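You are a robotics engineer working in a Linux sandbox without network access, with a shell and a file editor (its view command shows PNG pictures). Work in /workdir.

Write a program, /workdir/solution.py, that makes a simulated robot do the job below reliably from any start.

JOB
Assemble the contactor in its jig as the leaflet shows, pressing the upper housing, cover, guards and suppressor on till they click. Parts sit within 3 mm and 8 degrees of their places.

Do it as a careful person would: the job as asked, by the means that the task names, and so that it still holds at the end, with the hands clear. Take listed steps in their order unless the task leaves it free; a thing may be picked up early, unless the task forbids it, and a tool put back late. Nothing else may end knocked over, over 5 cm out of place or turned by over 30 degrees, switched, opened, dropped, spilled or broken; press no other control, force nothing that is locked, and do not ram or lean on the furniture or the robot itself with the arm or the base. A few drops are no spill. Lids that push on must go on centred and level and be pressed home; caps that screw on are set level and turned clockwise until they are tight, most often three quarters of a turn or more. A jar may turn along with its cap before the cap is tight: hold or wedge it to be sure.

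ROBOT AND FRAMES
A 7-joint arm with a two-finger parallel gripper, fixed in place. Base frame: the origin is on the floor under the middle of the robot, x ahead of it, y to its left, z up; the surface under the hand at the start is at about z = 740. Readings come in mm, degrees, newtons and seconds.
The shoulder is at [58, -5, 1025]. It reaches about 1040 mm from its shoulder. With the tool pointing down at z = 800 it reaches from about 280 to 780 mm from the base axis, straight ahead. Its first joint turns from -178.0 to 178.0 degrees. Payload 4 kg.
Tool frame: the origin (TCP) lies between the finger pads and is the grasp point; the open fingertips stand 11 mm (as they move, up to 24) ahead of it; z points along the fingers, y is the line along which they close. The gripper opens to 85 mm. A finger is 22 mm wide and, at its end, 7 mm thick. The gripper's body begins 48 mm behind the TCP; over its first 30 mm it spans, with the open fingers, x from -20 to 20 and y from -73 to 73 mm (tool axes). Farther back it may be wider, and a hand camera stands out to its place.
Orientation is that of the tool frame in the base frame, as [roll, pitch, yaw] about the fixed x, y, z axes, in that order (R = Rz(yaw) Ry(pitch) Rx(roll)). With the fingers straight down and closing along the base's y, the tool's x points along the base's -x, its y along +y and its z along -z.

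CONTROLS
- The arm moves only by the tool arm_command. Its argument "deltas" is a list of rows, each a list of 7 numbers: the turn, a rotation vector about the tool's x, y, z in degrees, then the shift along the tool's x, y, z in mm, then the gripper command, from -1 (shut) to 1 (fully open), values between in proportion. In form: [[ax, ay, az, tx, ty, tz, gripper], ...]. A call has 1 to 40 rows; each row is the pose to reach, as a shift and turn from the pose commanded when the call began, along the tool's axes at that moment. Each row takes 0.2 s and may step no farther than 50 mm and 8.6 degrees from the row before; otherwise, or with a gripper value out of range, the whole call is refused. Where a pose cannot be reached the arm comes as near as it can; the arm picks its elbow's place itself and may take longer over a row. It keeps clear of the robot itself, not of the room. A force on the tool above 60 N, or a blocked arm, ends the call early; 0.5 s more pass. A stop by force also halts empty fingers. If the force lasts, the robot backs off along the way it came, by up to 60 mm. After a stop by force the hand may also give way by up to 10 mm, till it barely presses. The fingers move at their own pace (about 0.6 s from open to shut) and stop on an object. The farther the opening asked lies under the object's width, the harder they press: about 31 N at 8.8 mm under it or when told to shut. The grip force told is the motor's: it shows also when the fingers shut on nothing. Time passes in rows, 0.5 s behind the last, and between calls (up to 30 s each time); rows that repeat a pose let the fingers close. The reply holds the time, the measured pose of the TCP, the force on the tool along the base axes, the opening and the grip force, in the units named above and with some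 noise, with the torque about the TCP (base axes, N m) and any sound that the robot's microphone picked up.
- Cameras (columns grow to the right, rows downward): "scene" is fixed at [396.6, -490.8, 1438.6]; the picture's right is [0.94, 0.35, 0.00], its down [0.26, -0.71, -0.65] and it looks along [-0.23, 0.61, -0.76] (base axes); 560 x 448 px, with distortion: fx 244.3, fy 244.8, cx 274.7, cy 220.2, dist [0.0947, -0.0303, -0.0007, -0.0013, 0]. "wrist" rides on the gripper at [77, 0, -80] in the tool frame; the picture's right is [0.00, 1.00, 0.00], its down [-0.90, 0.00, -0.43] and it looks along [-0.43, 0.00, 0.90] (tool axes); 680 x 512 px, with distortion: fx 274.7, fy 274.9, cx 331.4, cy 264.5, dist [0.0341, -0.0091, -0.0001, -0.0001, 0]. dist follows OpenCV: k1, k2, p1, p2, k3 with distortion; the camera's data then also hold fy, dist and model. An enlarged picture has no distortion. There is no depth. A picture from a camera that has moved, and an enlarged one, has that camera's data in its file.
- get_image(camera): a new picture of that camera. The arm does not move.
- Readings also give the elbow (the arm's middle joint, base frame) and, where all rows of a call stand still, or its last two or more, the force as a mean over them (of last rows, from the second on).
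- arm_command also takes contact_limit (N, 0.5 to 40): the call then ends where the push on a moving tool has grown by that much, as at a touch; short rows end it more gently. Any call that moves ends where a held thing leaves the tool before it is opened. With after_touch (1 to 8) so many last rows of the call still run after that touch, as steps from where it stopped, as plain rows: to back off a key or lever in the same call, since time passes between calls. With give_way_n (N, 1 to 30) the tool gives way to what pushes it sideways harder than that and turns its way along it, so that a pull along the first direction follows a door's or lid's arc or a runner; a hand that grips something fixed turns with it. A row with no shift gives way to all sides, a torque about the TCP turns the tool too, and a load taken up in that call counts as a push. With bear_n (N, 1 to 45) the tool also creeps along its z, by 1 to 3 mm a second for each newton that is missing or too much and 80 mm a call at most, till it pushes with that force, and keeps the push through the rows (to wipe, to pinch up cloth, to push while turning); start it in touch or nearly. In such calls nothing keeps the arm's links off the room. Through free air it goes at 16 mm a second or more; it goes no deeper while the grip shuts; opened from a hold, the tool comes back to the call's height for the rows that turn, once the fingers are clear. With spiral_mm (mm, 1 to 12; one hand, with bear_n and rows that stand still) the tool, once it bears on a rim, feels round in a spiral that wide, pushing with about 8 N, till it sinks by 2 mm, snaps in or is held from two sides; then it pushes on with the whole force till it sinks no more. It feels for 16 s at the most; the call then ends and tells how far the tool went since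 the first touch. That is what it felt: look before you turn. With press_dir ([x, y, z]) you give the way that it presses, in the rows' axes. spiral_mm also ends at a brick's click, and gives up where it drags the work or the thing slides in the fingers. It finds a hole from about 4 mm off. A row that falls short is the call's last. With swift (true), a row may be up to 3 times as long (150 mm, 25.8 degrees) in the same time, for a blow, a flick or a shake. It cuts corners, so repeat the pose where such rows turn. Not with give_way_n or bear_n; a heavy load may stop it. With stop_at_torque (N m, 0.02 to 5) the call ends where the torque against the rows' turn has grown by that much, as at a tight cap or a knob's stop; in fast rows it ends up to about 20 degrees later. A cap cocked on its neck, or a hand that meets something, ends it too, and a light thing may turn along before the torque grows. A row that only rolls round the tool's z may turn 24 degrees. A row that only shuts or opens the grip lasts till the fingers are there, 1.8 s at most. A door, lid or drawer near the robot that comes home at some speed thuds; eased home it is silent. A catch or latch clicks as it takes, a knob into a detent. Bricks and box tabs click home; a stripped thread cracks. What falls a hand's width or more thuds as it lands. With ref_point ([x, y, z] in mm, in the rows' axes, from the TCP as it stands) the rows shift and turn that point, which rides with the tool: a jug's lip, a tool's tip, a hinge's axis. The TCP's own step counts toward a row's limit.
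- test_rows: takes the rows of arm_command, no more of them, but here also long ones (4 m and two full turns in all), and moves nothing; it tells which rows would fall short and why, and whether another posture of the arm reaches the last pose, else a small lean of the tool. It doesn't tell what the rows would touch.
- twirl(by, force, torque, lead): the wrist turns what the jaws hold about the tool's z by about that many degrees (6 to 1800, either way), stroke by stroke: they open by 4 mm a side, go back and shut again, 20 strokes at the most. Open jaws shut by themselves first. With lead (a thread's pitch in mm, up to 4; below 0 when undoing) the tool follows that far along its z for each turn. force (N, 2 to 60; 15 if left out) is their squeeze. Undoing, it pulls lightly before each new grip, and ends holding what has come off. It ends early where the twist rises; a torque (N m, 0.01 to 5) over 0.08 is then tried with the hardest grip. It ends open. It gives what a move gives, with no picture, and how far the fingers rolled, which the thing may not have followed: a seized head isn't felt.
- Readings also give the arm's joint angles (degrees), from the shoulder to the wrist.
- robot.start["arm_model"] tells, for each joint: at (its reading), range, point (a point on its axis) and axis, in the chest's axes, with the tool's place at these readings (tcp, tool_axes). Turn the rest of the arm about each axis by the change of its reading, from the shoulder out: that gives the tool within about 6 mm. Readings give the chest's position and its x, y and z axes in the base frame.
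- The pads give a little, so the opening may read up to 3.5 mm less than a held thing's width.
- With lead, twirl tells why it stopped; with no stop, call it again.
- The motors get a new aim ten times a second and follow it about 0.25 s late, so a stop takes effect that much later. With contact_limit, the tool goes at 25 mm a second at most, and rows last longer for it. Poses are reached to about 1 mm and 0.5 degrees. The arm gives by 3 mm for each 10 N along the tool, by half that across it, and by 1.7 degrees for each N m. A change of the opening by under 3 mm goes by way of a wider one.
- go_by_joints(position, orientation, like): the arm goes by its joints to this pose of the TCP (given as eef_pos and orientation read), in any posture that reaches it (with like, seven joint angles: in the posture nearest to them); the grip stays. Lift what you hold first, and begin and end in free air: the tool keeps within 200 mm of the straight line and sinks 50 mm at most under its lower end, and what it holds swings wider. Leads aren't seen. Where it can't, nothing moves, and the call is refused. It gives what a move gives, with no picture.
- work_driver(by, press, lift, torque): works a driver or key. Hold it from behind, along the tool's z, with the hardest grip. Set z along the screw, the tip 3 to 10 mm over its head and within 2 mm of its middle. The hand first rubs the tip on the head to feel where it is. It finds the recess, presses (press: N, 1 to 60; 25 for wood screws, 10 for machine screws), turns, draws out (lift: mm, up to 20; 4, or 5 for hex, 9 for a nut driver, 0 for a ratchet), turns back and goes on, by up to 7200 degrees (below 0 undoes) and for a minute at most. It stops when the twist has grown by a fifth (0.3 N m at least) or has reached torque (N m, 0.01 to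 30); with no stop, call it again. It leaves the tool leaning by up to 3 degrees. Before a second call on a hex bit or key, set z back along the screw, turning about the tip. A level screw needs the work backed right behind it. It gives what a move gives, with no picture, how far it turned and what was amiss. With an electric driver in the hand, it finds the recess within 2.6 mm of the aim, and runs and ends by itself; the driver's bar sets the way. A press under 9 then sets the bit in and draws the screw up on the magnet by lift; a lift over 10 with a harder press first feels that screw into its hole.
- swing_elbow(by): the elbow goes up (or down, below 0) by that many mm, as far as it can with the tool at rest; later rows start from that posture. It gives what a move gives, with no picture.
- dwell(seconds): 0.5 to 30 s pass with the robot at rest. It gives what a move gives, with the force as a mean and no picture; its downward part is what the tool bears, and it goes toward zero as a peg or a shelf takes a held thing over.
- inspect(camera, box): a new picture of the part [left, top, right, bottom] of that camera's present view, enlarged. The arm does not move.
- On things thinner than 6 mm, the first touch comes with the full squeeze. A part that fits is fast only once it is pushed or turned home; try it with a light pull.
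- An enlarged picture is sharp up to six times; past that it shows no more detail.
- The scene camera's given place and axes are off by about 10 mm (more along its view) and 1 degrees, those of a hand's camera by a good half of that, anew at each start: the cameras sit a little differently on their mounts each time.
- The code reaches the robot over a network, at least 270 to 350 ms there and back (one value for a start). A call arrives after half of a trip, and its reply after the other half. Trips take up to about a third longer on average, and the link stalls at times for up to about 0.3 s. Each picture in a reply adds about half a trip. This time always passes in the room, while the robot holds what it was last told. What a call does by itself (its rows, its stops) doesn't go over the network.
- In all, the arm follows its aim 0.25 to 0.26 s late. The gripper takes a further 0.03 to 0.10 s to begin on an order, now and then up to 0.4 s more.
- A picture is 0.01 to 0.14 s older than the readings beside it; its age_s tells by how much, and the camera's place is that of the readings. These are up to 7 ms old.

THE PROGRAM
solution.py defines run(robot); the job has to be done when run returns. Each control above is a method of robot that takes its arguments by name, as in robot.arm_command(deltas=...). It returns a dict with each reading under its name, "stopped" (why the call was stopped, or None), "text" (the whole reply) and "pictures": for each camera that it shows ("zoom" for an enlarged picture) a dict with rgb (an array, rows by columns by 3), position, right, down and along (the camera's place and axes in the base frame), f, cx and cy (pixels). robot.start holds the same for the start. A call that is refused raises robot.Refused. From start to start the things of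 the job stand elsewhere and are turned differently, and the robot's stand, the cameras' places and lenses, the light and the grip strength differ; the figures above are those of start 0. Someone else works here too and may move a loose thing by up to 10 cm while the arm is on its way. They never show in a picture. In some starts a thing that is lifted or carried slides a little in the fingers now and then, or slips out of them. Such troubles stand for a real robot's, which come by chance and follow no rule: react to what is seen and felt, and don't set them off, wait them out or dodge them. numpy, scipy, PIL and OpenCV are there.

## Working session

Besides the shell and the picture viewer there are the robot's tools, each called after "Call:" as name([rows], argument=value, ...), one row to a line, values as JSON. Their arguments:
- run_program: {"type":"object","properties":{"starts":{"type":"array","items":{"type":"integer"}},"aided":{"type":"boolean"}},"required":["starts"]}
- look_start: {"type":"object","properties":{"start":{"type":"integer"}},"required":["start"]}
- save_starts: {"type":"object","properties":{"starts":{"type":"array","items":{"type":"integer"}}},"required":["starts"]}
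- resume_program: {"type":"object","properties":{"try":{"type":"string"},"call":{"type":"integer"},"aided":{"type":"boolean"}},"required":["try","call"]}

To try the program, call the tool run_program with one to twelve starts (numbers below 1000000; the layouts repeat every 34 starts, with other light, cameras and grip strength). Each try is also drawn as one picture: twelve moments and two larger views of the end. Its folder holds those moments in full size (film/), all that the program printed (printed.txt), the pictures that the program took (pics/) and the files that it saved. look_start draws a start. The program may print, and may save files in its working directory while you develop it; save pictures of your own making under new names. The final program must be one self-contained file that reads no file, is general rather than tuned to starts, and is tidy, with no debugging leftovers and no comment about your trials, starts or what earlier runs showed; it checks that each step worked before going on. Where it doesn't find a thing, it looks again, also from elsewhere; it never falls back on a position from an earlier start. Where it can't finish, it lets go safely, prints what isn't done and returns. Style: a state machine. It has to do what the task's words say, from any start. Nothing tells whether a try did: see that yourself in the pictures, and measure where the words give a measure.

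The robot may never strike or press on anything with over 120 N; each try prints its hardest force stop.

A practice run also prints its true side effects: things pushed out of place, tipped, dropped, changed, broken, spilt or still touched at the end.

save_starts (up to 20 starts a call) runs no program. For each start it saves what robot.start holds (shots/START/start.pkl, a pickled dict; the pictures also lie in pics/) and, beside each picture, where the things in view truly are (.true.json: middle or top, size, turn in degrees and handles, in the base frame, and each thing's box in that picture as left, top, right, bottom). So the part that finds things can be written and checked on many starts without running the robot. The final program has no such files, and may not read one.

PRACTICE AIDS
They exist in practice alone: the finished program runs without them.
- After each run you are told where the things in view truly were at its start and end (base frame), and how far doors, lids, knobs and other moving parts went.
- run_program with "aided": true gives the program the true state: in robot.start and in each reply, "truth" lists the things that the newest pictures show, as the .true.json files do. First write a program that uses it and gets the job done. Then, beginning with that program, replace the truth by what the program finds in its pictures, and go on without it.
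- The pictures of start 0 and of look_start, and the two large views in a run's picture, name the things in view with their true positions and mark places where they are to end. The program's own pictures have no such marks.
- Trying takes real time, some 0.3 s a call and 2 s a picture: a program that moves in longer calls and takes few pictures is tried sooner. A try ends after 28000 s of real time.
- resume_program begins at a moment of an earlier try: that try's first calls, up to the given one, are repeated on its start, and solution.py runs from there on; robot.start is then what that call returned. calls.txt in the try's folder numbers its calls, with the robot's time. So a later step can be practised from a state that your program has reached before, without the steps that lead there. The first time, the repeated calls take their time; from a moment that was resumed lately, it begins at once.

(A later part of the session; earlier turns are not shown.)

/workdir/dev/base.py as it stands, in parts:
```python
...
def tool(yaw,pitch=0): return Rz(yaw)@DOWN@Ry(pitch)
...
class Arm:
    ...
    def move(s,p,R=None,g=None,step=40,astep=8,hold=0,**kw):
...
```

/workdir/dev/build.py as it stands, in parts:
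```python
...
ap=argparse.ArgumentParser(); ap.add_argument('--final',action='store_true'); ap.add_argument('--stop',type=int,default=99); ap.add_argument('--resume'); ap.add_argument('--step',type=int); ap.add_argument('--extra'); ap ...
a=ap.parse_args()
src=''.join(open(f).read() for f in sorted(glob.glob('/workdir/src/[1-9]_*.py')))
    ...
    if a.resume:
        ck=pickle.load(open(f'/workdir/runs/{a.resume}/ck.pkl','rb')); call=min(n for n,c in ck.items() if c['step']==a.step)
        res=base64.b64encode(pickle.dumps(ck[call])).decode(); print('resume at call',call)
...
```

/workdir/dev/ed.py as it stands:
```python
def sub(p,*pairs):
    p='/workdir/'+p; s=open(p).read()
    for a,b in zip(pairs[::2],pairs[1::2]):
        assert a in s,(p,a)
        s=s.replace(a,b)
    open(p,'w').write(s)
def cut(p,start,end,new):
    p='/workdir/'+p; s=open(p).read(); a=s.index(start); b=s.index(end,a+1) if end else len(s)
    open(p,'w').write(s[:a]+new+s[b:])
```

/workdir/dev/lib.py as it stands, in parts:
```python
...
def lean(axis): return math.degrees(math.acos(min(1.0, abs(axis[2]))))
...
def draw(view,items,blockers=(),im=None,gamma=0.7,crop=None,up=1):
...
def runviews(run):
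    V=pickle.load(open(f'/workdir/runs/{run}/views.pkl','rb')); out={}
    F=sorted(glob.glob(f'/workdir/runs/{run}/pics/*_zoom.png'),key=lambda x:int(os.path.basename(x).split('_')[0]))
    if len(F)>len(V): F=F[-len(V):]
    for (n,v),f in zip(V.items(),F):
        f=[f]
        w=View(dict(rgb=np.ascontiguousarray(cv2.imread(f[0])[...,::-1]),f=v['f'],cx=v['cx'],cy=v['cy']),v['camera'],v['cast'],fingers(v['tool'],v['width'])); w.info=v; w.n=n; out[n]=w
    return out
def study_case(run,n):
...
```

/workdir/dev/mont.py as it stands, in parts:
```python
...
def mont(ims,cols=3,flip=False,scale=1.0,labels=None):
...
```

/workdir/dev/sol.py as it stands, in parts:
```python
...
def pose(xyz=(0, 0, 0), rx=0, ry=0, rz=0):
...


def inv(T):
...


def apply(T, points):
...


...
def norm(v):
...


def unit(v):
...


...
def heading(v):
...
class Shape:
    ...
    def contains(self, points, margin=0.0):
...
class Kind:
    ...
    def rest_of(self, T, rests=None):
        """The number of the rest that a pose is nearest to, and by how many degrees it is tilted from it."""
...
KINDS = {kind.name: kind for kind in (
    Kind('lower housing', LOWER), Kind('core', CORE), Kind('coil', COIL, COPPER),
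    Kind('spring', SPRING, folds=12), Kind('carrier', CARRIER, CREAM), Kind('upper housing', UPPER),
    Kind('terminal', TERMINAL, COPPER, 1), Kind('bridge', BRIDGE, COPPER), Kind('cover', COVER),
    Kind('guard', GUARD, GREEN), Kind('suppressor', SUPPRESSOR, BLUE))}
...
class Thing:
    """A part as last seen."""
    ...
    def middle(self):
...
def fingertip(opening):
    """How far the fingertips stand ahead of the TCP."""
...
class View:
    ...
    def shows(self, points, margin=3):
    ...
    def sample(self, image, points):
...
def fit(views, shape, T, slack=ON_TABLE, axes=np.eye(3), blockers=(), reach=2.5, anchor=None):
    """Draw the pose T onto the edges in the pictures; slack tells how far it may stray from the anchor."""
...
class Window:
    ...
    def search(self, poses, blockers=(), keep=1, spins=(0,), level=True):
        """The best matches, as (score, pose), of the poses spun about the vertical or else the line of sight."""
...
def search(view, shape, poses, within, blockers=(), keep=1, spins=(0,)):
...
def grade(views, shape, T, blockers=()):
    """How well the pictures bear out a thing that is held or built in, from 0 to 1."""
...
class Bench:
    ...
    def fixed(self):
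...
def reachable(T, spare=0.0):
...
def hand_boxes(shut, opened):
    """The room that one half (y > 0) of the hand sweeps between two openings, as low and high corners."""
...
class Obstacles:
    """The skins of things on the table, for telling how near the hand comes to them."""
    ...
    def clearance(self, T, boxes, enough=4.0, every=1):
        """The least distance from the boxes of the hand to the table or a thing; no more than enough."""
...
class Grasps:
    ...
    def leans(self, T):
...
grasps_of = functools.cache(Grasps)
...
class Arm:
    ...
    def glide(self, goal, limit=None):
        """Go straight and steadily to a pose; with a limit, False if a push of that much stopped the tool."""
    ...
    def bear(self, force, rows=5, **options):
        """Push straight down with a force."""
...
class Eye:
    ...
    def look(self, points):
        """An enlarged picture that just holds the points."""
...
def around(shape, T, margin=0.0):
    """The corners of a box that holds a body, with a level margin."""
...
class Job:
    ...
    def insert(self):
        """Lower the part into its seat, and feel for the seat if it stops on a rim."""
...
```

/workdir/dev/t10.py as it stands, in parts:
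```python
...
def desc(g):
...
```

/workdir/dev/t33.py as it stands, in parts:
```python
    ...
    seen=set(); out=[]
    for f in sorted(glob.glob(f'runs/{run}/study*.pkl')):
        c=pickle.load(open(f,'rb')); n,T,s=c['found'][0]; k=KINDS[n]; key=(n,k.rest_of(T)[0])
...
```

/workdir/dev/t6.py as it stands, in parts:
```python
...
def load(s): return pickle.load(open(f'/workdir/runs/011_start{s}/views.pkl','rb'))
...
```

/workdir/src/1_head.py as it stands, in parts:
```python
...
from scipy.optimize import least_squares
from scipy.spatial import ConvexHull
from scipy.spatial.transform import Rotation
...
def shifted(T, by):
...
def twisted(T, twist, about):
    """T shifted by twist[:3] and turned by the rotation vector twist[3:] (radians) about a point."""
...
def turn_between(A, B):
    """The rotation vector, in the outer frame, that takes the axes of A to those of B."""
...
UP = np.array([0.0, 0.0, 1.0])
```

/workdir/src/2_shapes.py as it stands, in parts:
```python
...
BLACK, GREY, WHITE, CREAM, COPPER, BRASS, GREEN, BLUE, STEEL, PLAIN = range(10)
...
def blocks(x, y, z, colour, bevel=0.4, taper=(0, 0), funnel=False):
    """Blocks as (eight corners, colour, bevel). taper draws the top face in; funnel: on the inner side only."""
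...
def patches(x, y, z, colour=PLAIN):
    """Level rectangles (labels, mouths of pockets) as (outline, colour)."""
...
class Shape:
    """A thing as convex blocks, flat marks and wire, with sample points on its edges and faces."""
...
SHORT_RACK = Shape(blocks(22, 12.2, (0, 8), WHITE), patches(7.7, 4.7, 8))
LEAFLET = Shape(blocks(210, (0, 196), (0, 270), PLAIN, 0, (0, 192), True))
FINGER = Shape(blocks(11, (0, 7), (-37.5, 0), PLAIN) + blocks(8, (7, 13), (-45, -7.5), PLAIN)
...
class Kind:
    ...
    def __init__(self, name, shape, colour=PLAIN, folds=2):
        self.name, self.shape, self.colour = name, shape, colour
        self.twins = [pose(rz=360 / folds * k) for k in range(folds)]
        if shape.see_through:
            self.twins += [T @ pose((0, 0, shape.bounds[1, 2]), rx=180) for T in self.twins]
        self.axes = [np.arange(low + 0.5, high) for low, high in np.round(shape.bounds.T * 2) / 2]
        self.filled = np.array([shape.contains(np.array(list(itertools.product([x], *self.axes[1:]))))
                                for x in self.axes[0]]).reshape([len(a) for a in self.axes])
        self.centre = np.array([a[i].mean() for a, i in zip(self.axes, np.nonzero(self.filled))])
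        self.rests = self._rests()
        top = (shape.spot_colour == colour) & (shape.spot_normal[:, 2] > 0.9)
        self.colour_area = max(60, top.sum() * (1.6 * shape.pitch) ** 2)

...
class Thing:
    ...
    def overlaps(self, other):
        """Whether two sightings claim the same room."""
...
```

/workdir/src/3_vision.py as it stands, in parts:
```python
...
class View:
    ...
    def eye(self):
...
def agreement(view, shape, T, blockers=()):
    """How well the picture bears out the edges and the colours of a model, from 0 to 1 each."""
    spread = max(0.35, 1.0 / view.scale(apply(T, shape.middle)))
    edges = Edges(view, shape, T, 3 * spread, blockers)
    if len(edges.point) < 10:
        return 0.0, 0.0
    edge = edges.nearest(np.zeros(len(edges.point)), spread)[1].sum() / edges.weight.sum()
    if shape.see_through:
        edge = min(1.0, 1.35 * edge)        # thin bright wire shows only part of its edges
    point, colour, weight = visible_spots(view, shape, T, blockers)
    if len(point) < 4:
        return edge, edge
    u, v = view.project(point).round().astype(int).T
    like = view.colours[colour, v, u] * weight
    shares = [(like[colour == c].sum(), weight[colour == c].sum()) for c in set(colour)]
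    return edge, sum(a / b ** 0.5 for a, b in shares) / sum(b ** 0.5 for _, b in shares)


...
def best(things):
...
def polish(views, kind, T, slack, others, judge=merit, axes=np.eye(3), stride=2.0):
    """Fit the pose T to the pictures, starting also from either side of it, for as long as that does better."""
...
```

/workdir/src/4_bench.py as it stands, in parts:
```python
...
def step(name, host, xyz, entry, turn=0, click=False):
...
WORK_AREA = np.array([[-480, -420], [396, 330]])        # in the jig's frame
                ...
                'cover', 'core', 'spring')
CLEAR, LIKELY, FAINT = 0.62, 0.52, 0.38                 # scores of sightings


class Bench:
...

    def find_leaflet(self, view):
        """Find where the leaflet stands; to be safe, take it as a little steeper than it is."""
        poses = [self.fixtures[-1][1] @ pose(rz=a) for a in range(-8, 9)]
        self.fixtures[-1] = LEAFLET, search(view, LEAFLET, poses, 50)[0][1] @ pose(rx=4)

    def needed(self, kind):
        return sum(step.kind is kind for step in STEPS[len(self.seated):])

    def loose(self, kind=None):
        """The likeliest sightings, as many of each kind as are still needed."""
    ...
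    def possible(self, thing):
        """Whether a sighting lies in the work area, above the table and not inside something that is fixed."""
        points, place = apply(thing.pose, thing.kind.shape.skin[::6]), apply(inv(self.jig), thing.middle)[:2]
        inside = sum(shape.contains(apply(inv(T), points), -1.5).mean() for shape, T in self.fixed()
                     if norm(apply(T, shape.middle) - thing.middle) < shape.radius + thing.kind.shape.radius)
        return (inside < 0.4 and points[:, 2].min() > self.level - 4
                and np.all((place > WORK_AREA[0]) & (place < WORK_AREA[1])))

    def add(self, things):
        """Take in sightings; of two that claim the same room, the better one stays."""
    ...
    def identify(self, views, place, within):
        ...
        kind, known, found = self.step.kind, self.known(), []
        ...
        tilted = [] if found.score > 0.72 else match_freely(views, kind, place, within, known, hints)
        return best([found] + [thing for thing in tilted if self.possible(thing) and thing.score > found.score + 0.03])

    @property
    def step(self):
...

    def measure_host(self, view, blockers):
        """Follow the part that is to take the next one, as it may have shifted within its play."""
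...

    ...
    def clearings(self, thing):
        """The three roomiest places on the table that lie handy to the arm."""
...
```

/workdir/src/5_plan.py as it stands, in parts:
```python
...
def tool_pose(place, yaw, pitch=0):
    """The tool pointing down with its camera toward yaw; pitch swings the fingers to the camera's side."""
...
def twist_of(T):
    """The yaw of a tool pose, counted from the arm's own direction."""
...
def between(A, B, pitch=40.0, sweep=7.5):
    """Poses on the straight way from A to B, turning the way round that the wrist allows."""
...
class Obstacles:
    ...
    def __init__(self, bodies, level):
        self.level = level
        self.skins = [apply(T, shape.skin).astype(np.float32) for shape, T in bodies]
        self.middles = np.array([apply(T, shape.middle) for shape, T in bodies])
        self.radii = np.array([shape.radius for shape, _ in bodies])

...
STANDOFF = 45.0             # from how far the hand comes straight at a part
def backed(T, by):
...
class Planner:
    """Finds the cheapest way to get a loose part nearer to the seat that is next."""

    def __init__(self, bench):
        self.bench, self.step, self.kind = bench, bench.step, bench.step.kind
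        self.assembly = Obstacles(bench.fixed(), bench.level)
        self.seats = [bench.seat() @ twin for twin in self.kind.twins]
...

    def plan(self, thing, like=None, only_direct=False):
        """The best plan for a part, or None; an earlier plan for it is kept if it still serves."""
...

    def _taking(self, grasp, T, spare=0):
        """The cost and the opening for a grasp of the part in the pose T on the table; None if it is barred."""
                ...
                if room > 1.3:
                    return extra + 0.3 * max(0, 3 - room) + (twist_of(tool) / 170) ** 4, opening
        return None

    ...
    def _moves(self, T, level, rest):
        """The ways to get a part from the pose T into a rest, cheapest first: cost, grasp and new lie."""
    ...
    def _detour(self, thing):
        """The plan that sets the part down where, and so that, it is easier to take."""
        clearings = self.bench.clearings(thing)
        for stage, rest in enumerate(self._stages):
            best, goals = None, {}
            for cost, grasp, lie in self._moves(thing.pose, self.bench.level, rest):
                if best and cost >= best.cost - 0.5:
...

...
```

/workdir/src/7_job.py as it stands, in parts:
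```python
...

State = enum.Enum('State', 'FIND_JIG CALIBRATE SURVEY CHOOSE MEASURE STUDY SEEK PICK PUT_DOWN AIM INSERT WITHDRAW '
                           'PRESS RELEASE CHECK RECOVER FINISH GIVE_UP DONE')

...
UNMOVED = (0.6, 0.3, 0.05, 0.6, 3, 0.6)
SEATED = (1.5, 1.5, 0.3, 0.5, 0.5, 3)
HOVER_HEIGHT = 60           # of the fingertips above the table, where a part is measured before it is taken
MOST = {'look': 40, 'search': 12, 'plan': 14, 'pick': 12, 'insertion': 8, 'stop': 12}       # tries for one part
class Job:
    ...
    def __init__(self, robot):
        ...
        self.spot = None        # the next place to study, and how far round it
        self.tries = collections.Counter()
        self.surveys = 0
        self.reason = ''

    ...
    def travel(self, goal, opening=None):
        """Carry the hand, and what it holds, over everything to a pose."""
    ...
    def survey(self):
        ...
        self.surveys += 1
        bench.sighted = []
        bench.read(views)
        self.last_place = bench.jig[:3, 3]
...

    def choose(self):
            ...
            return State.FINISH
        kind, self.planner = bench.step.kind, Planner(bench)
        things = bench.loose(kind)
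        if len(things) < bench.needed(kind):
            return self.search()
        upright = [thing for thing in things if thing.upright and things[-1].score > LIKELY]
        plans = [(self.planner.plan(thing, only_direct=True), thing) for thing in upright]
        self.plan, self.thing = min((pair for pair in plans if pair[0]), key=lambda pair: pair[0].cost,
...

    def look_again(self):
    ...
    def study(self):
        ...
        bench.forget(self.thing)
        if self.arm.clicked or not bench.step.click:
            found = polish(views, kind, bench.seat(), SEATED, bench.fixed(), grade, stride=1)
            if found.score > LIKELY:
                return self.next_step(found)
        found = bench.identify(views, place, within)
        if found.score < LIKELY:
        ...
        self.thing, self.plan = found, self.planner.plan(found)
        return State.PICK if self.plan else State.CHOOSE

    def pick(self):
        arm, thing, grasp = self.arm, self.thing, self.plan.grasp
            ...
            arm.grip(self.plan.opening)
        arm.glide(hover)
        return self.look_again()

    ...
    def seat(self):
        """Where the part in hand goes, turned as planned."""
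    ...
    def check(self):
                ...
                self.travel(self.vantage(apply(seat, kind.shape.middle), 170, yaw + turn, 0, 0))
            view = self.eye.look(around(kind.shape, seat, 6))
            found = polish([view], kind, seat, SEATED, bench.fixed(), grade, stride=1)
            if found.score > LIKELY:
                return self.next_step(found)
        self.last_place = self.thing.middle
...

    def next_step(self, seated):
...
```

View /tmp/m.png

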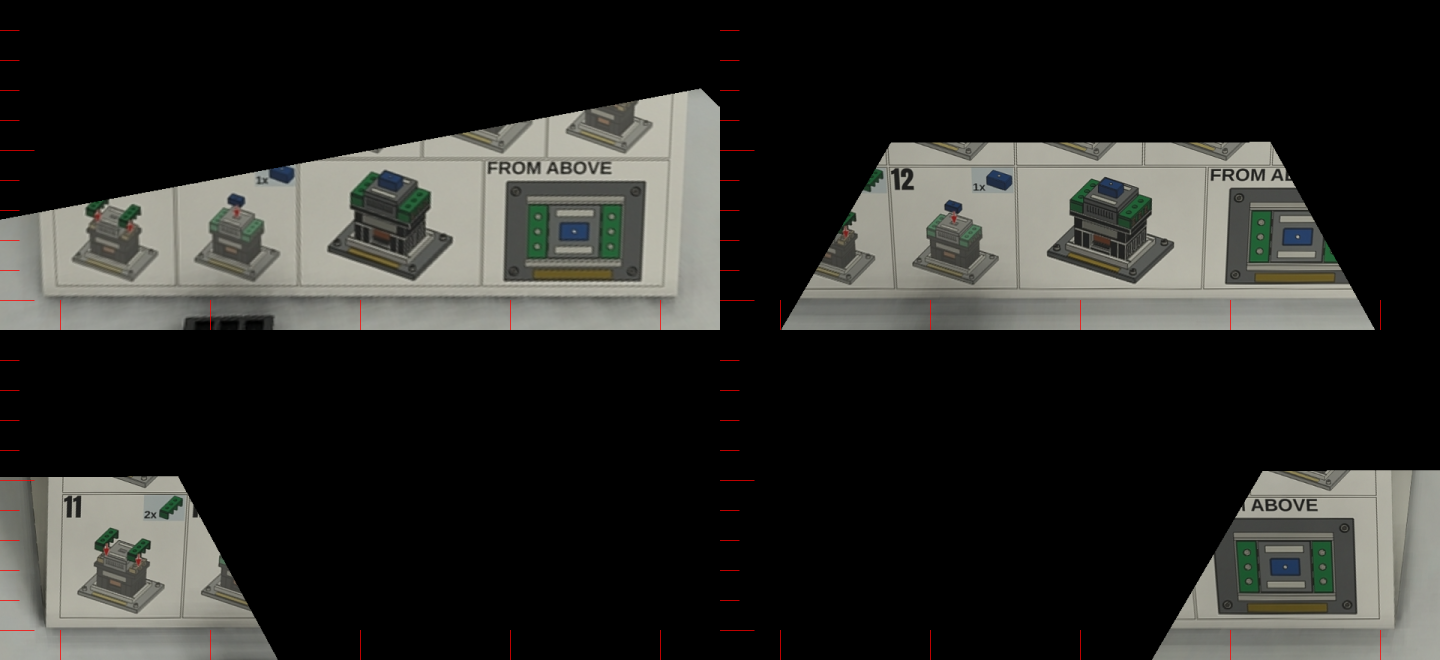

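```bash
cd /workdir && export OMP_NUM_THREADS=1 && python - <<'EOF'
import sys; sys.path.insert(0,'dev')
from lib import *
from scipy.signal import find_peaks
V=runviews('024_start13'); ck=pickle.load(open('runs/024_start13/ck.pkl','rb')); c=ck[min(ck)]
sv=[v for v in V.values() if v.info['state']=='SURVEY']; cal=[v for v in V.values() if v.info['state']=='CALIBRATE'][7]
x,y=np.meshgrid(np.arange(-240,240,0.5),np.arange(-20,130,0.5)); res=[]
for foot in range(184,196):
  for sl in np.arange(56,68,1):
    S=c['jig']@pose((0,foot,0),rx=sl); P=apply(S,np.stack([x,y,0*x],-1)[::2,::2]); s=0
    a=cal.sample(cal.log,P)[...,1]; ma=cal.shows(P)&(y[::2,::2]>10)&(abs(x[::2,::2])<200)
    for v in sv[:3]+sv[9:12]:
        b=v.sample(v.log,P)[...,1]; m=ma&v.shows(P)
        if m.sum()>500: s+=np.corrcoef(a[m],b[m])[0,1]
    res.append((round(s,3),foot,sl))
print(sorted(res)[::-1][:5]); _,foot,sl=max(res)
S=c['jig']@pose((0,foot,0),rx=sl); P=apply(S,np.stack([x,y,0*x],-1))
for v in sv[:3]:
    g=v.sample(v.log,P)[...,1]; g[~v.shows(P)]=np.nan
    for lo,hi in ((30,70),(150,190)):
        p=np.nanmedian(g[lo+20:hi+40],0); print('x',x[0][find_peaks(-np.nan_to_num(p,nan=9),prominence=.08,wlen=9)[0]],end=' ')
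    p=np.nanmedian(g[:,70:890],1); print('y',y[:,0][find_peaks(-np.nan_to_num(p,nan=9),prominence=.05,wlen=13)[0]])
EOF
```

```text
[(np.float64(2.915), 188, np.int64(60)), (np.float64(2.9), 187, np.int64(60)), (np.float64(2.894), 186, np.int64(59)), (np.float64(2.89), 189, np.int64(61)), (np.float64(2.882), 187, np.int64(59))]
x [-211.5 -201.  -153.  -121.5  -68.5] x [-219.  -201.  -121.5 -120. ] y [  4.   12.   98.5 100. ]
x [-185.  -122.   -41.5  -40.    31.    81.    96.   171.   183. ] x [-148.5 -122.  -120.5  -41.5  -40.    80.    81.    96.   117.   123.   127.5  131.5] y [ 12.   25.5  83.5  98.5 100.  115.5]
x [ 62.   80.   95.5 184.5 200. ] x [116.  122.5 126.5 131.  139.5 145.  150.  152.5 185.  200. ] y [ 12.   16.5  23.5  29.5  31.5  47.5  52.   60.   65.5  68.   70.5  83.5  98.5 100. ]<stdin>:20: RuntimeWarning: All-NaN slice encountered
numpy/lib/_nanfunctions_impl.py:1216: RuntimeWarning: All-NaN slice encountered
  return fnb._ureduce(a, func=_nanmedian, keepdims=keepdims,
```

```bash
cd /workdir && export OMP_NUM_THREADS=1 OPENBLAS_NUM_THREADS=1 && python - <<'EOF'
import sys; sys.path.insert(0,'dev')
from ed import *
sub('src/2_shapes.py',"LEAFLET = Shape(blocks(210, (0, 196), (0, 270), PLAIN, 0, (0, 192), True))",
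"""LEAFLET = Shape(blocks(210, (0, 194), (0, 266), PLAIN, 0, (0, 153.6), True),
                [(apply(pose(rx=60), frame), colour) for x in itertools.pairwise((-201, -121, -41, 80.5, 201))
                 for frame, colour in patches(x, (12, 99), 0.1)])""")
EOF
cat > dev/t38.py <<'EOF'
from lib import *
cv2.setNumThreads(1); ims=[]
for d in sorted(glob.glob('runs/02[234]_*')):
    run=d[5:]; V=runviews(run); ck=pickle.load(open(f'runs/{run}/ck.pkl','rb')); c=ck[min(ck)]
    w=[v for v in V.values() if v.info['state']=='CALIBRATE'][7]; sv=[v for v in V.values() if v.info['state']=='SURVEY'][:3]
    o=run; t=time.time()
    T=search(w,LEAFLET,[c['jig']@pose((0,185,0),rz=a) for a in range(-8,9)],50)[0][1]
    for views in (None,[w],sv):
        if views: T=fit(views,LEAFLET,T,reach=6)
        U=inv(c['jig'])@T; o+=' | %s %.1f s%.2f'%(U[:2,3].round(),heading(U[:,0]),grade(sv,LEAFLET,T))
    print(o,flush=True); del V
EOF
python dev/t38.py
```

```text
022_start0 | [-17. 181.] 1.0 s0.12 | [-21. 182.] 0.1 s0.33 | [-22. 183.] 0.0 s0.38
022_start1 | [  2. 184.] -0.0 s0.07 | [  2. 188.] 0.4 s0.19 | [  0. 191.] 0.0 s0.24
022_start10 | [  2. 185.] 2.0 s0.14 | [  3. 188.] 1.7 s0.15 | [  1. 188.] 1.4 s0.21
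022_start2 | [  2. 187.] 1.0 s0.19 | [  3. 189.] 1.6 s0.13 | [  2. 190.] 0.5 s0.32
022_start5 | [  9. 186.] 1.0 s0.33 | [  8. 188.] 0.1 s0.27 | [  9. 190.] -0.1 s0.28
022_start7 | [  2. 187.] 1.0 s0.14 | [  3. 188.] 1.7 s0.09 | [  2. 189.] 0.6 s0.22
023_start3 | [  2. 185.] 1.0 s0.19 | [  3. 187.] 1.6 s0.16 | [ -0. 189.] 0.5 s0.36
023_start4 | [  0. 187.] 1.0 s0.26 | [  1. 190.] 1.1 s0.22 | [ -0. 190.] 0.4 s0.37
023_start7 | [  2. 187.] 1.0 s0.12 | [  2. 188.] 1.6 s0.11 | [  1. 189.] 0.6 s0.20
023_start9 | [ 20. 179.] 3.0 s0.12 | [ 25. 181.] 2.7 s0.19 | [ 26. 182.] 2.5 s0.28
024_start11 | [  1. 188.] 1.0 s0.23 | [  2. 190.] 0.9 s0.23 | [  1. 189.] 0.1 s0.37
024_start12 | [ 26. 166.] 0.0 s0.20 | [ 32. 162.] 0.2 s0.10 | [ 33. 161.] -0.0 s0.33
024_start13 | [ -0. 185.] 1.0 s0.21 | [  3. 187.] 1.4 s0.20 | [ -0. 189.] 0.4 s0.40
024_start3 | [  2. 185.] 2.0 s0.16 | [  1. 187.] 1.6 s0.16 | [ -1. 189.] 0.5 s0.36
024_start6 | [ -7. 186.] 2.0 s0.12 | [-10. 187.] 1.7 s0.14 | [-11. 188.] 0.5 s0.30
024_start8 | [  2. 187.] 1.0 s0.21 | [  3. 189.] 1.7 s0.16 | [  1. 190.] 0.6 s0.35
```

```bash
cd /workdir && export OMP_NUM_THREADS=1 OPENBLAS_NUM_THREADS=1 && grep -n "studied bridge 0.72 rest 2\|studied bridge 0.78 rest 2" -B8 runs/024_start8/log.txt runs/024_start11/log.txt | grep "inspect" | cut -c1-60; ls runs/024_start8/study* runs/024_start11/study* | cut -d/ -f2,3 | tail -42 | tr '\n' ' ' | sed 's/024_start//g; s/.pkl//g; s/study//g'
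```

```text
runs/024_start8/log.txt-811-   644 inspect [173, 0, 485, 235
runs/024_start8/log.txt-813-   647 inspect [234, 159, 425, 3
runs/024_start8/log.txt-816-   651 inspect [230, 156, 431, 3
runs/024_start11/log.txt-1124-   897 inspect [168, 0, 479, 2
runs/024_start11/log.txt-1126-   900 inspect [215, 146, 437,
runs/024_start11/log.txt-1129-   904 inspect [202, 130, 453,
11/0357 11/0379 11/0510 11/0533 11/0581 11/0602 11/0624 11/0648 11/0670 11/0702 11/0726 11/0748 11/0816 11/0838 11/0863 11/0887 11/0897 11/0907 11/0929 11/0971 11/1014 11/1057 8/0100 8/0122 8/0172 8/0313 8/0323 8/0366 8/0376 8/0398 8/0420 8/0472 8/0494 8/0543 8/0553 8/0575 8/0597 8/0644 8/0687 8/0726 8/0765 8/0804 
```

```bash
cd /workdir && export OMP_NUM_THREADS=1 OPENBLAS_NUM_THREADS=1 && python - <<'EOF'
import sys; sys.path.insert(0,'dev')
from lib import *
ims=[]
for run,n in (('024_start8',644),('024_start11',897)):
    b,vs,place,within,t=study_case(run,n)
    for v in vs:
        im=draw(v,[t.body],b.fixed(),crop=22); ims.append(cv2.resize(im,(420,420)))
    G=grasps_of(t.kind,True); O=Obstacles(b.fixed(),b.level); ok=np.flatnonzero(G.leans(t.pose)<56); res=[]
    for i in ok[::7]:
        g=G.grasp(i); T=t.pose@g.tool
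        if reachable(T):
            r=O.clearance(T,hand_boxes(g.width,g.width+6))
            if r>0.6: res.append((round(G.costs[i],1),round(r,1),'xyz'[np.abs(g.tool[:3,1]).argmax()],g.width,round(G.leans(t.pose)[i]),i))
    print(len(ok),len(res),[tuple(map(str,r)) for r in sorted(res)[:4]],[tuple(map(str,r)) for r in sorted(res) if r[1]>1.3][:4])
cv2.imwrite('/tmp/m.png',mont(ims,3,scale=1))
EOF
```

```text
9276 0 [] []
9724 0 [] []
```

View /tmp/m.png

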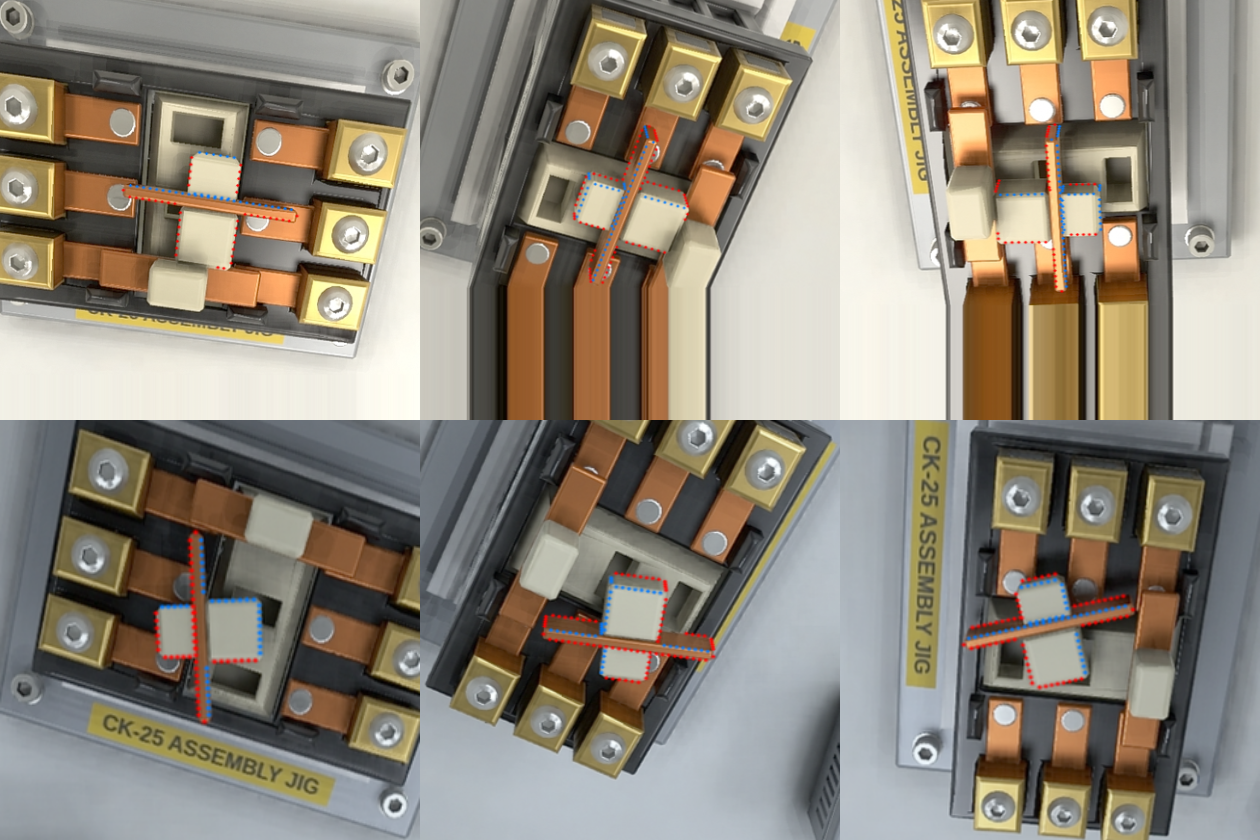

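```bash
cd /workdir && export OMP_NUM_THREADS=1 OPENBLAS_NUM_THREADS=1 && python - <<'EOF'
import sys; sys.path.insert(0,'dev')
from lib import *
for run,n in (('024_start8',644),('024_start11',897)):
    b,vs,place,within,t=study_case(run,n)
    G=grasps_of(t.kind,True); ok=np.flatnonzero(G.leans(t.pose)<8); Os=[(x.kind.name[:3],Obstacles([x.body],b.level)) for x in b.seated[4:]]
    print(t.kind.name,len(ok),(inv(b.seated[5].pose)@t.pose)[:3].ravel())
    seen={}
    for i in ok:
        g=G.grasp(i); T=t.pose@g.tool; c=[(round(O.clearance(T,hand_boxes(g.width,g.width+6)),1),n) for n,O in Os]
        key=('xyz'[np.abs(g.tool[:3,1]).argmax()],float(g.width)); v=(min(c),round(float(G.costs[i]),1),apply(g.tool,(0,0,fingertip(g.width))).round(1).tolist(),bool(reachable(T)),sorted(c)[1])
        if key not in seen or v[0]>seen[key][0]: seen[key]=v
    for k,v in seen.items(): print('  ',k,v)
EOF
```

```text
bridge 1476 [ 1.   -0.01 -0.01  5.13 -0.01 -0.03 -1.   11.85  0.    1.   -0.03 40.23]
   ('x', 12.0) ((0.0, 'bri'), 4.1, [0.0, -4.0, 23.8], True, (0.0, 'car'))
   ('x', 36.0) ((0.0, 'ter'), 9.5, [0.0, -3.9, 8.7], True, (0.0, 'ter'))
   ('z', 22.0) ((0.0, 'bri'), 4.9, [0.2, -1.9, 11.0], True, (0.5, 'car'))
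bridge 1476 [-0.31 -0.01 -0.95 18.44  0.95 -0.   -0.31 10.2  -0.   -1.    0.01 40.12]
   ('x', 12.0) ((0.0, 'bri'), 4.1, [0.0, 5.2, 23.0], True, (0.0, 'car'))
   ('x', 36.0) ((0.0, 'bri'), 9.5, [0.0, 3.8, 8.1], True, (0.0, 'car'))
   ('z', 22.0) ((0.1, 'ter'), 8.6, [11.5, 1.8, 11.0], True, (1.8, 'car'))
```

```bash
cd /workdir && export OMP_NUM_THREADS=1 OPENBLAS_NUM_THREADS=1 && cat > dev/t39.py <<'EOF'
from lib import *
from t22 import truths
rows=[]
for d in sorted(glob.glob('runs/02[34]_*')):
    V=pickle.load(open(d+'/views.pkl','rb'))
    for f in sorted(glob.glob(d+'/study*.pkl')):
        c=pickle.load(open(f,'rb')); seated=[Thing(KINDS[n],T,s) for n,T,s in c['seated']]; n,T,s=c['found'][0]; t=Thing(KINDS[n],T,s)
        if s<0.45: continue
        tr=[q for k in c['ns'] for q in (V[k]['truth']['things'] if isinstance(V[k]['truth'],dict) else V[k]['truth']) if n.split()[0] in q['name'] and 'centre' in q]
        err=min([norm(np.array(q['centre'])-t.middle) for q in tr]+[99])
        P=apply(T,np.array([a[i] for a,i in zip(t.kind.axes,np.nonzero(t.kind.filled))]).T[::7])
        fr=[(x.kind.name[:3],round(float(x.kind.shape.contains(apply(inv(x.pose),P),-0.3).mean()),2)) for x in seated]; fr=[x for x in fr if x[1]>0.01]
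        r,tilt=t.kind.rest_of(T); lvl=tilt<0.6 and t.middle[2]<790
        if fr or err>3 or s<0.66 and not lvl: print(d[5:].replace('_start',':'),f[-8:-4],n[:3],'%.2f'%s,'err%.0f'%err,'L' if lvl else 'T',*['%s%.2f'%x for x in fr],end=' | ')
EOF
python dev/t39.py
```

```text
023:3 0112 cor 0.61 err1 T | 023:4 0652 ter 0.48 err19 T | 023:4 0712 ter 0.52 err18 T car0.10 upp0.06 | 023:7 0381 upp 0.61 err2 T | 023:7 0391 upp 0.61 err2 T | 023:7 0421 upp 0.61 err2 T | 023:7 0431 upp 0.59 err2 T | 023:7 0441 upp 0.61 err2 T | 023:7 0451 upp 0.61 err2 T | 023:7 0461 upp 0.60 err2 T | 023:7 0491 upp 0.61 err2 T | 023:7 0511 upp 0.61 err2 T | 023:7 0531 upp 0.62 err2 T | 023:7 0551 upp 0.61 err2 T | 023:9 0926 sup 0.61 err99 L | 023:9 0947 sup 0.71 err99 T | 024:11 0102 coi 0.49 err99 T | 024:11 0648 ter 0.74 err1 T upp0.11 | 024:12 0314 ter 0.51 err99 T car0.27 | 024:13 0145 spr 0.56 err99 T | 024:13 0163 spr 0.55 err99 T | 024:13 0179 spr 0.54 err99 T | 024:13 0196 spr 0.53 err99 T | 024:13 0214 spr 0.54 err99 T | 024:13 0231 spr 0.51 err99 L | 024:13 0241 spr 0.60 err99 T | 024:13 0425 ter 0.73 err1 T car0.10 | 024:13 0584 ter 0.57 err67 T | 024:13 0602 ter 0.48 err76 L | 024:13 0612 ter 0.72 err1 T car0.04 | 024:13 0678 bri 0.47 err11 T car0.17 upp0.04 | 024:13 0688 bri 0.74 err1 T car0.18 | 024:13 0845 gua 0.67 err99 L | 024:13 0870 gua 0.71 err99 L | 024:13 0924 sup 0.74 err99 T | 024:3 0279 ter 0.50 err91 L | 024:3 0289 ter 0.63 err15 T car0.58 upp0.48 ter0.08 | 024:3 0368 ter 0.56 err19 T car0.19 upp0.04 ter0.02 | 024:3 0385 ter 0.55 err19 T car0.20 upp0.04 ter0.02 | 024:3 0402 ter 0.58 err19 T car0.57 upp0.16 ter0.04 | 024:3 0412 ter 0.56 err19 T car0.55 upp0.12 ter0.03 | 024:3 0422 ter 0.56 err20 T car0.21 upp0.05 | 024:3 0438 ter 0.57 err19 T car0.56 upp0.17 ter0.03 |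 024:3 0448 ter 0.53 err20 T car0.26 upp0.07 | 024:3 0464 ter 0.57 err18 T car0.43 upp0.06 ter0.03 | 024:3 0481 ter 0.55 err18 T car0.38 upp0.05 ter0.03 | 024:3 0491 ter 0.58 err19 T car0.58 upp0.18 ter0.04 | 024:3 0501 ter 0.58 err19 T car0.56 upp0.16 ter0.04 | 024:3 0511 ter 0.57 err19 T car0.56 upp0.16 ter0.04 | 024:3 0521 ter 0.55 err19 T car0.20 upp0.04 ter0.02 | 024:3 0538 ter 0.55 err19 T car0.23 upp0.04 ter0.02 | 024:3 0556 ter 0.56 err19 T car0.17 upp0.04 ter0.02 | 024:6 0488 ter 0.51 err99 T car0.34 upp0.12 | 024:6 1179 sup 0.70 err99 L | 024:6 1201 sup 0.72 err99 T | 
```

```bash
cd /workdir && export OMP_NUM_THREADS=1 OPENBLAS_NUM_THREADS=1 && python - <<'EOF'
import sys; sys.path.insert(0,'dev')
from ed import *
sub('src/1_head.py','from scipy.spatial import ConvexHull','from scipy.spatial import ConvexHull, KDTree')
sub('src/2_shapes.py',"""        self.centre = np.array([a[i].mean() for a, i in zip(self.axes, np.nonzero(self.filled))])
""","""        cells = np.transpose([a[i] for a, i in zip(self.axes, np.nonzero(self.filled))])
        self.centre, self.bulk = cells.mean(0), cells[::len(cells) // 300 | 1]
""")
sub('src/3_vision.py','1.35 * edge','1.15 * edge')
cut('src/4_bench.py','    def find_leaflet','    def needed','''    def find_leaflet(self, view):
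        poses = [self.fixtures[-1][1] @ pose(rz=a) for a in range(-8, 9)]
        self.fixtures[-1] = LEAFLET, search(view, LEAFLET, poses, 50)[0][1]
        self.measure_leaflet([view])

    def measure_leaflet(self, views):
        self.fixtures[-1] = LEAFLET, fit(views, *self.fixtures[-1], reach=6)

''')
cut('src/4_bench.py','        points, place = apply(thing.pose, thing.kind.shape.skin[::6])','    def add','''        points, place = apply(thing.pose, thing.kind.bulk), apply(inv(self.jig), thing.middle)[:2]
        near = [(shape, T) for shape, T in self.fixed()
                if norm(apply(T, shape.middle) - thing.middle) < shape.radius + thing.kind.shape.radius]
        return (all(shape.contains(apply(inv(T), points), -0.3).mean() < 0.35 for shape, T in near)
                and points[:, 2].min() > self.level - 4 and np.all((place > WORK_AREA[0]) & (place < WORK_AREA[1])))

    def on_assembly(self, thing):
        return np.all(np.abs(apply(inv(self.jig), thing.middle)[:2]) < (55, 40))

''')
sub('src/4_bench.py',"""        return best([found] + [thing for thing in tilted if self.possible(thing) and thing.score > found.score + 0.03])
""","""        return best([found] + [thing for thing in tilted
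                               if self.possible(thing) and thing.score > max(found.score, LIKELY + 0.04) + 0.03])
""","""    def measure_host(""","""    def see_seated(self, views, seat):
        \"\"\"The next part as it sits in its seat; None if the pictures do not show it there.\"\"\"
        found = polish(views, self.step.kind, seat, SEATED, self.fixed(), grade, stride=1)
        return found if found.score > LIKELY and norm(found.pose[:3, 3] - seat[:3, 3]) < 2.5 else None

    def measure_host(""","""# scores of sightings
""","""# scores of sightings
SEATED = (1.5, 1.5, 0.3, 0.5, 0.5, 3)                   # how far a part may stray from its seat
""")
sub('src/5_plan.py',"""        self.level = level
        self.skins =""","""        self.level = level
        bodies = [(shape, T @ pose((0, -2, 0), rx=2) if shape is LEAFLET else T) for shape, T in bodies]    # to be safe
        self.skins =""",
"""    def __init__(self, bench):
        self.bench, self.step, self.kind = bench, bench.step, bench.step.kind
""","""    def __init__(self, bench, misses=()):
        self.bench, self.step, self.kind = bench, bench.step, bench.step.kind
        self.misses = misses        # the tool's poses in grasps that have failed
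""",
"""                    return extra + 0.3 * max(0, 3 - room) + (twist_of(tool) / 170) ** 4, opening
""","""                    missed = sum(norm(P[:3, 3] - tool[:3, 3]) < 12 and norm(turn_between(P, tool)) < 25 for P in self.misses)
                    return extra + 0.3 * max(0, 3 - room) + (twist_of(tool) / 170) ** 4 + 2 * missed, opening
""",
"""        clearings = self.bench.clearings(thing)
        for stage""","""        clearings = self.bench.clearings(thing)
        level = max(self.bench.level, apply(thing.pose, self.kind.shape.skin)[:, 2].min() - 4)
        for stage""","self._moves(thing.pose, self.bench.level, rest)","self._moves(thing.pose, level, rest)",
"""    def _taking(self""","""    def dragging(self, thing):
        \"\"\"How to draw a hemmed-in part into the open: the pose of the shut fingers on top of it, and their shift.\"\"\"
        skin, walls = apply(thing.pose, self.kind.shape.skin), np.concatenate(self.obstacles.skins)
        crest, walls = skin[skin[:, 2] > skin[:, 2].max() - 1].mean(0), KDTree(walls[walls[:, 2] > skin[:, 2].min() + 3])

        def room(way):
            return sum(walls.query(skin[::3] + far * way)[0].min() for far in (2, 5, 10, 15))

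        for way in sorted((pose(rz=a)[:3, 0] for a in range(0, 360, 20)), key=room)[:-6:-1]:
            for slant, offset, turn in itertools.product((0, 20, 40), (0, 4, 8), (90, -90, 0, 180, 45, -45, 135, -135)):
                tip = crest + offset * way
                tool = twisted(backed(tool_pose(tip, heading(way) + turn), fingertip(0)),
                               np.r_[0, 0, 0, math.radians(slant) * np.cross(UP, way)], tip)
                if all(reachable(T, 5) and self.obstacles.clearance(T, hand_boxes(0, 0)) > 1
                       for T in (tool, shifted(tool, 15 * way), backed(tool, STANDOFF))):
                    return tool, 15 * way
        return None

    def _taking(self""")
sub('src/7_job.py',"SEATED = (1.5, 1.5, 0.3, 0.5, 0.5, 3)\n","",
"STUDY SEEK PICK PUT_DOWN AIM INSERT WITHDRAW '\n                           'PRESS","STUDY SEEK DRAG PICK PUT_DOWN AIM INSERT '\n                           'WITHDRAW PRESS",
"        self.tries = collections.Counter()\n","        self.tries, self.misses = collections.Counter(), []\n",
"        bench.sighted = []\n","        bench.measure_leaflet(views[:3])\n        bench.sighted = []\n",
"Planner(bench)\n","Planner(bench, self.misses)\n",
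"""            return self.search()
        upright =""","""            return self.search()
        things = [thing for thing in things if bench.on_assembly(thing)] or things
        upright =""",
"""        if self.arm.clicked or not bench.step.click:
            found = polish(views, kind, bench.seat(), SEATED, bench.fixed(), grade, stride=1)
            if found.score > LIKELY:
                return self.next_step(found)
""","""        found = (self.arm.clicked or not bench.step.click) and bench.see_seated(views, bench.seat())
        if found:
            return self.next_step(found)
""",
"""        return State.PICK if self.plan else State.CHOOSE

""","""        return State.PICK if self.plan else State.DRAG

    def drag(self):
        \"\"\"Draw a part that the fingers cannot get round into the open, with their tips on top of it.\"\"\"
        arm, dragging = self.arm, self.planner.dragging(self.thing)
        if dragging:
            tool, shift = dragging
            self.travel(backed(tool, STANDOFF), 0)
            if arm.glide(backed(tool, 14), 4) and not arm.glide(backed(tool, -3), 2):
                arm.bear(4)
                arm.glide(shifted(arm.tool, shift), 6)
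            arm.glide(backed(arm.tool, 25))
        return self.look_again()

""",
"""        arm.glide(hover)
        return""","""        self.misses.append(tool)
        arm.glide(hover)
        return""",
"""            view = self.eye.look(around(kind.shape, seat, 6))
            found = polish([view], kind, seat, SEATED, bench.fixed(), grade, stride=1)
            if found.score > LIKELY:
""","""            found = bench.see_seated([self.eye.look(around(kind.shape, seat, 6))], seat)
            if found:
""")
EOF
cat > dev/t40.py <<'EOF'
from lib import *
from t10 import desc
for run,n in (('024_start8',644),('024_start11',897),('023_start3',787),('024_start12',596)):
    b,vs,place,within,t=study_case(run,n)
    V=runviews(run); b.fixtures[-1]=(LEAFLET,b.jig@pose((0,185,0))); b.find_leaflet([v for v in V.values() if v.info['state']=='CALIBRATE'][7]); b.measure_leaflet([v for v in V.values() if v.info['state']=='SURVEY'][:3]); del V
    b.sighted=[x for x in b.sighted if not x.overlaps(t)]; b.add([t]); P=Planner(b); print(run,b.possible(t),b.on_assembly(t))
    for k in range(3):
        t0=time.time(); p=P.plan(t); print('  ',p and (desc(p.grasp),p.final,t.kind.rest_of(p.goal)[0],'lean %.0f'%(lean((t.pose@p.grasp.tool)[:3,2])),'cost %.1f'%p.cost),'%.1fs'%(time.time()-t0))
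        if p: break
        t0=time.time(); d=P.dragging(t); print('   drag',d and (apply(inv(b.jig),d[0][:3,3]),d[0][:3,2],b.jig[:3,:3].T@d[1]),'%.1fs'%(time.time()-t0))
        if not d: break
        t.pose=shifted(t.pose,d[1])
EOF
python dev/t40.py
```

```text
024_start8 True True
   None 3.9s
   drag (array([  5.18,  -0.72, 113.61]), array([ 0., -0., -1.]), array([-5.16, 14.08,  0.  ])) 0.1s
   ('close x w12 ahead [ 0.   -0.71 -0.71] cam [ 0  1 -1] tip [ 0.    6.07 11.16] ', False, 0, 'lean 47', 'cost 10.1') 4.5s
024_start11 True True
   None 2.6s
   drag (array([ -6.41,  -6.35, 114.23]), array([-0., -0., -1.]), array([  5.09, -14.11,   0.  ])) 0.1s
   ('close x w12 ahead [ 0.    0.57 -0.82] cam [ 0 -1 -1] tip [ 0.   -6.36 10.34] ', False, 0, 'lean 54', 'cost 8.9') 5.3s
023_start3 True False
   None 1.2s
   drag (array([ 43.95, 166.6 ,  32.08]), array([-0.,  0., -1.]), array([  0.02, -15.  ,   0.  ])) 0.1s
   ('close x w12 ahead [0.   1.   0.09] cam [ 0  0 -1] tip [ 0.    0.97 23.53] ', False, 2, 'lean 5', 'cost 5.9') 1.0s
024_start12 True False
   None 4.4s
   drag (array([ 37.23, 141.52,  34.92]), array([ 0.,  0., -1.]), array([  5.14, -14.09,   0.  ])) 0.2s
   None 2.8s
   drag (array([ 39.63, 134.94,  34.92]), array([ 0.,  0., -1.]), array([12.99,  7.51,  0.  ])) 0.2s
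   None 3.0s
   drag (array([ 48.68, 141.75,  34.92]), array([ 0.,  0., -1.]), array([-14.77,  -2.61,   0.  ])) 0.1s
```

```bash
cd /workdir && export OMP_NUM_THREADS=1 OPENBLAS_NUM_THREADS=1 && python - <<'EOF'
import sys; sys.path.insert(0,'dev')
from ed import *
cut('src/5_plan.py','    def dragging(','    def _taking(self','''    def dragging(self, thing):
        """How to draw a hemmed-in part into the open: the pose of the shut fingers on top of it, and their shift."""
        skin, walls = apply(thing.pose, self.kind.shape.skin), np.concatenate(self.obstacles.skins)
        crest, bottom = skin[skin[:, 2] > skin[:, 2].max() - 1].mean(0), skin[:, 2].min()
        walls = KDTree(walls[walls[:, 2] > bottom + 3])
        moves = [move for rest in self._stages for move in self._moves(thing.pose, bottom, rest)]
        grasps = [move[1] for move in moves[::1 + len(moves) // 60]]

        def promise(shift):
            room = [walls.query(skin[::3] + share * shift)[0].min() for share in np.linspace(0, 1, 8)]
            if min(room[1:]) < min(room[0], 2):
                return 0
            return 1 + sum(bool(self._taking(grasp, shifted(thing.pose, shift))) for grasp in grasps) + room[-1] / 10

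        lengths = (15,) if self.bench.on_assembly(thing) else (15, 45)
        shifts = [far * pose(rz=a)[:3, 0] for far in lengths for a in range(0, 360, 20)]
        for shift in sorted(shifts, key=promise)[:-6:-1]:
            for slant, offset, turn in itertools.product((0, 20, 40), (0, 4, 8), (90, -90, 0, 180, 45, -45, 135, -135)):
                tip = crest + offset * unit(shift)
                tool = twisted(backed(tool_pose(tip, heading(shift) + turn), fingertip(0)),
                               np.r_[0, 0, 0, math.radians(slant) * np.cross(UP, unit(shift))], tip)
                if all(reachable(T, 5) and self.obstacles.clearance(T, hand_boxes(0, 0)) > 1
                       for T in (*between(tool, shifted(tool, shift), 12), tool, backed(tool, STANDOFF))):
                    return tool, shift
        return None

''')
EOF
python dev/t40.py
```

```text
024_start8 True True
   None 3.7s
   drag (array([  5.18,  -0.72, 113.61]), array([ 0., -0., -1.]), array([-5.16, 14.08,  0.  ])) 1.0s
   ('close x w12 ahead [ 0.   -0.71 -0.71] cam [ 0  1 -1] tip [ 0.    6.07 11.16] ', False, 0, 'lean 47', 'cost 10.1') 3.8s
024_start11 True True
   None 2.9s
   drag (array([ -6.41,  -6.35, 114.23]), array([-0., -0., -1.]), array([  9.61, -11.52,   0.  ])) 2.1s
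   ('close x w12 ahead [ 0.    0.57 -0.82] cam [ 0 -1 -1] tip [ 0.   -6.36 10.34] ', False, 0, 'lean 54', 'cost 9.6') 4.0s
023_start3 True False
   None 1.6s
   drag (array([ 46.69, 167.09,  32.08]), array([-0., -0., -1.]), array([ 15.44, -42.27,   0.  ])) 4.6s
   ('close x w12 ahead [ 0.  1. -0.] cam [ 0  0 -1] tip [ 0.    2.   22.16] ', False, 2, 'lean 0', 'cost 5.4') 1.1s
024_start12 True False
   None 3.8s
   drag (array([ 34.5 , 141.03,  34.92]), array([-0.,  0., -1.]), array([  0.03, -45.  ,   0.  ])) 2.4s
   ('close z w17 ahead [ 0. -1.  0.] cam [1 0 0] tip [ 1.28 -3.48  8.5 ] ', False, 1, 'lean 0', 'cost 3.5') 1.1s
```

```bash
cd /workdir && python - <<'EOF'
import sys,pickle; sys.path.insert(0,'dev')
from ed import *
sub('dev/build.py',"a=ap.parse_args()","ap.add_argument('--call',type=int); a=ap.parse_args()","call=min(n for n,c","call=a.call or min(n for n,c")
from lib import *
for r,xy in (('8',(1,190)),('11',(1,189)),('12',(33,161))):
    f=f'runs/024_start{r}/ck.pkl'; ck=pickle.load(open(f,'rb'))
    for c in ck.values(): c['leaflet']=c['jig']@pose((*xy,0))
    pickle.dump(ck,open(f,'wb')); print(r,[(n,c['step']) for n,c in ck.items()][-9:])
EOF
python dev/build.py --resume 024_start8 --call 651 --stop 15 --tries 7 --limit 3000
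```

```text
8 [(373, 9), (446, 10), (469, 11), (523, 12), (540, 12), (550, 12), (624, 13), (641, 13), (651, 13)]
11 [(578, 10), (645, 10), (699, 11), (769, 11), (789, 12), (813, 13), (884, 13), (894, 13), (904, 13)]
12 [(369, 7), (389, 8), (411, 9), (428, 9), (437, 9), (510, 10), (527, 10), (547, 11), (593, 11)]
resume at call 651
2043 lines
```

Call:
resume_program(try="024_start8", call=651, aided=true)

```text
start 8: the program ran to its end; ended at 2429 s after 181 calls; force stops 0; side effects: none; picture: runs/025_start8/film.png
truly, at the start (base frame, mm): lower housing middle [484.0, -16.0, 763.0], turned 101.0 degrees; magnet core middle [588.0, 364.0, 755.0], turned 1.0 degrees; copper coil middle [488.0, 272.0, 751.0], turned -115.0 degrees; return spring middle [492.0, 74.0, 747.0], turned -118.0 degrees; contact carrier middle [675.0, 279.0, 757.0], turned -177.0 degrees; brass terminal middle [456.0, 125.0, 748.0], turned 160.0 degrees; brass terminal middle [582.0, -268.0, 748.0], turned 79.0 degrees; brass terminal middle [470.0, -99.0, 748.0], turned -116.0 degrees; brass terminal middle [557.0, 215.0, 748.0], turned -16.0 degrees; brass terminal middle [579.0, -45.0, 748.0], turned 134.0 degrees; brass terminal middle [641.0, 153.0, 748.0], turned -142.0 degrees; contact bridge middle [587.0, -112.0, 751.0], turned 78.0 degrees; contact bridge middle [741.0, -55.0, 751.0], turned 142.0 degrees; contact bridge middle [715.0, 20.0, 751.0], turned 90.0 degrees; upper housing middle [726.0, 148.0, 758.0], turned 119.0 degrees; arc cover middle [384.0, 135.0, 755.0], turned -13.0 degrees
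truly, at the end (base frame, mm): lower housing middle [595.0, 73.0, 773.0], turned 90.0 degrees; magnet core middle [658.0, 179.0, 748.0], turned 42.0 degrees; copper coil middle [595.0, 71.0, 765.0], turned -90.0 degrees; contact carrier middle [596.0, 73.0, 795.0], turned 90.0 degrees; brass terminal middle [581.0, 45.0, 819.0], turned -90.0 degrees; brass terminal middle [441.0, 262.0, 745.0], turned -65.0 degrees; brass terminal middle [763.0, 107.0, 745.0], turned 28.0 degrees; brass terminal middle [706.0, -66.0, 745.0], turned 158.0 degrees; brass terminal middle [596.0, 100.0, 819.0], turned 90.0 degrees; brass terminal middle [625.0, 148.0, 748.0], turned -164.0 degrees; contact bridge middle [587.0, -112.0, 751.0], turned 78.0 degrees; contact bridge middle [599.0, 73.0, 817.0], turned -179.0 degrees; contact bridge middle [604.0, 52.0, 820.0], turned 67.0 degrees; upper housing middle [595.0, 73.0, 804.0], turned -90.0 degrees; arc cover middle [384.0, 135.0, 755.0], turned -13.0 degrees; finger guard middle [638.0, -120.0, 749.0], turned 84.0 degrees
Stopped: no success after 14 tries (plan). Not put in: 2 x bridge, 1 x cover, 2 x guard, 1 x suppressor
dev: 13 seated, 832 calls, 2480s
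```

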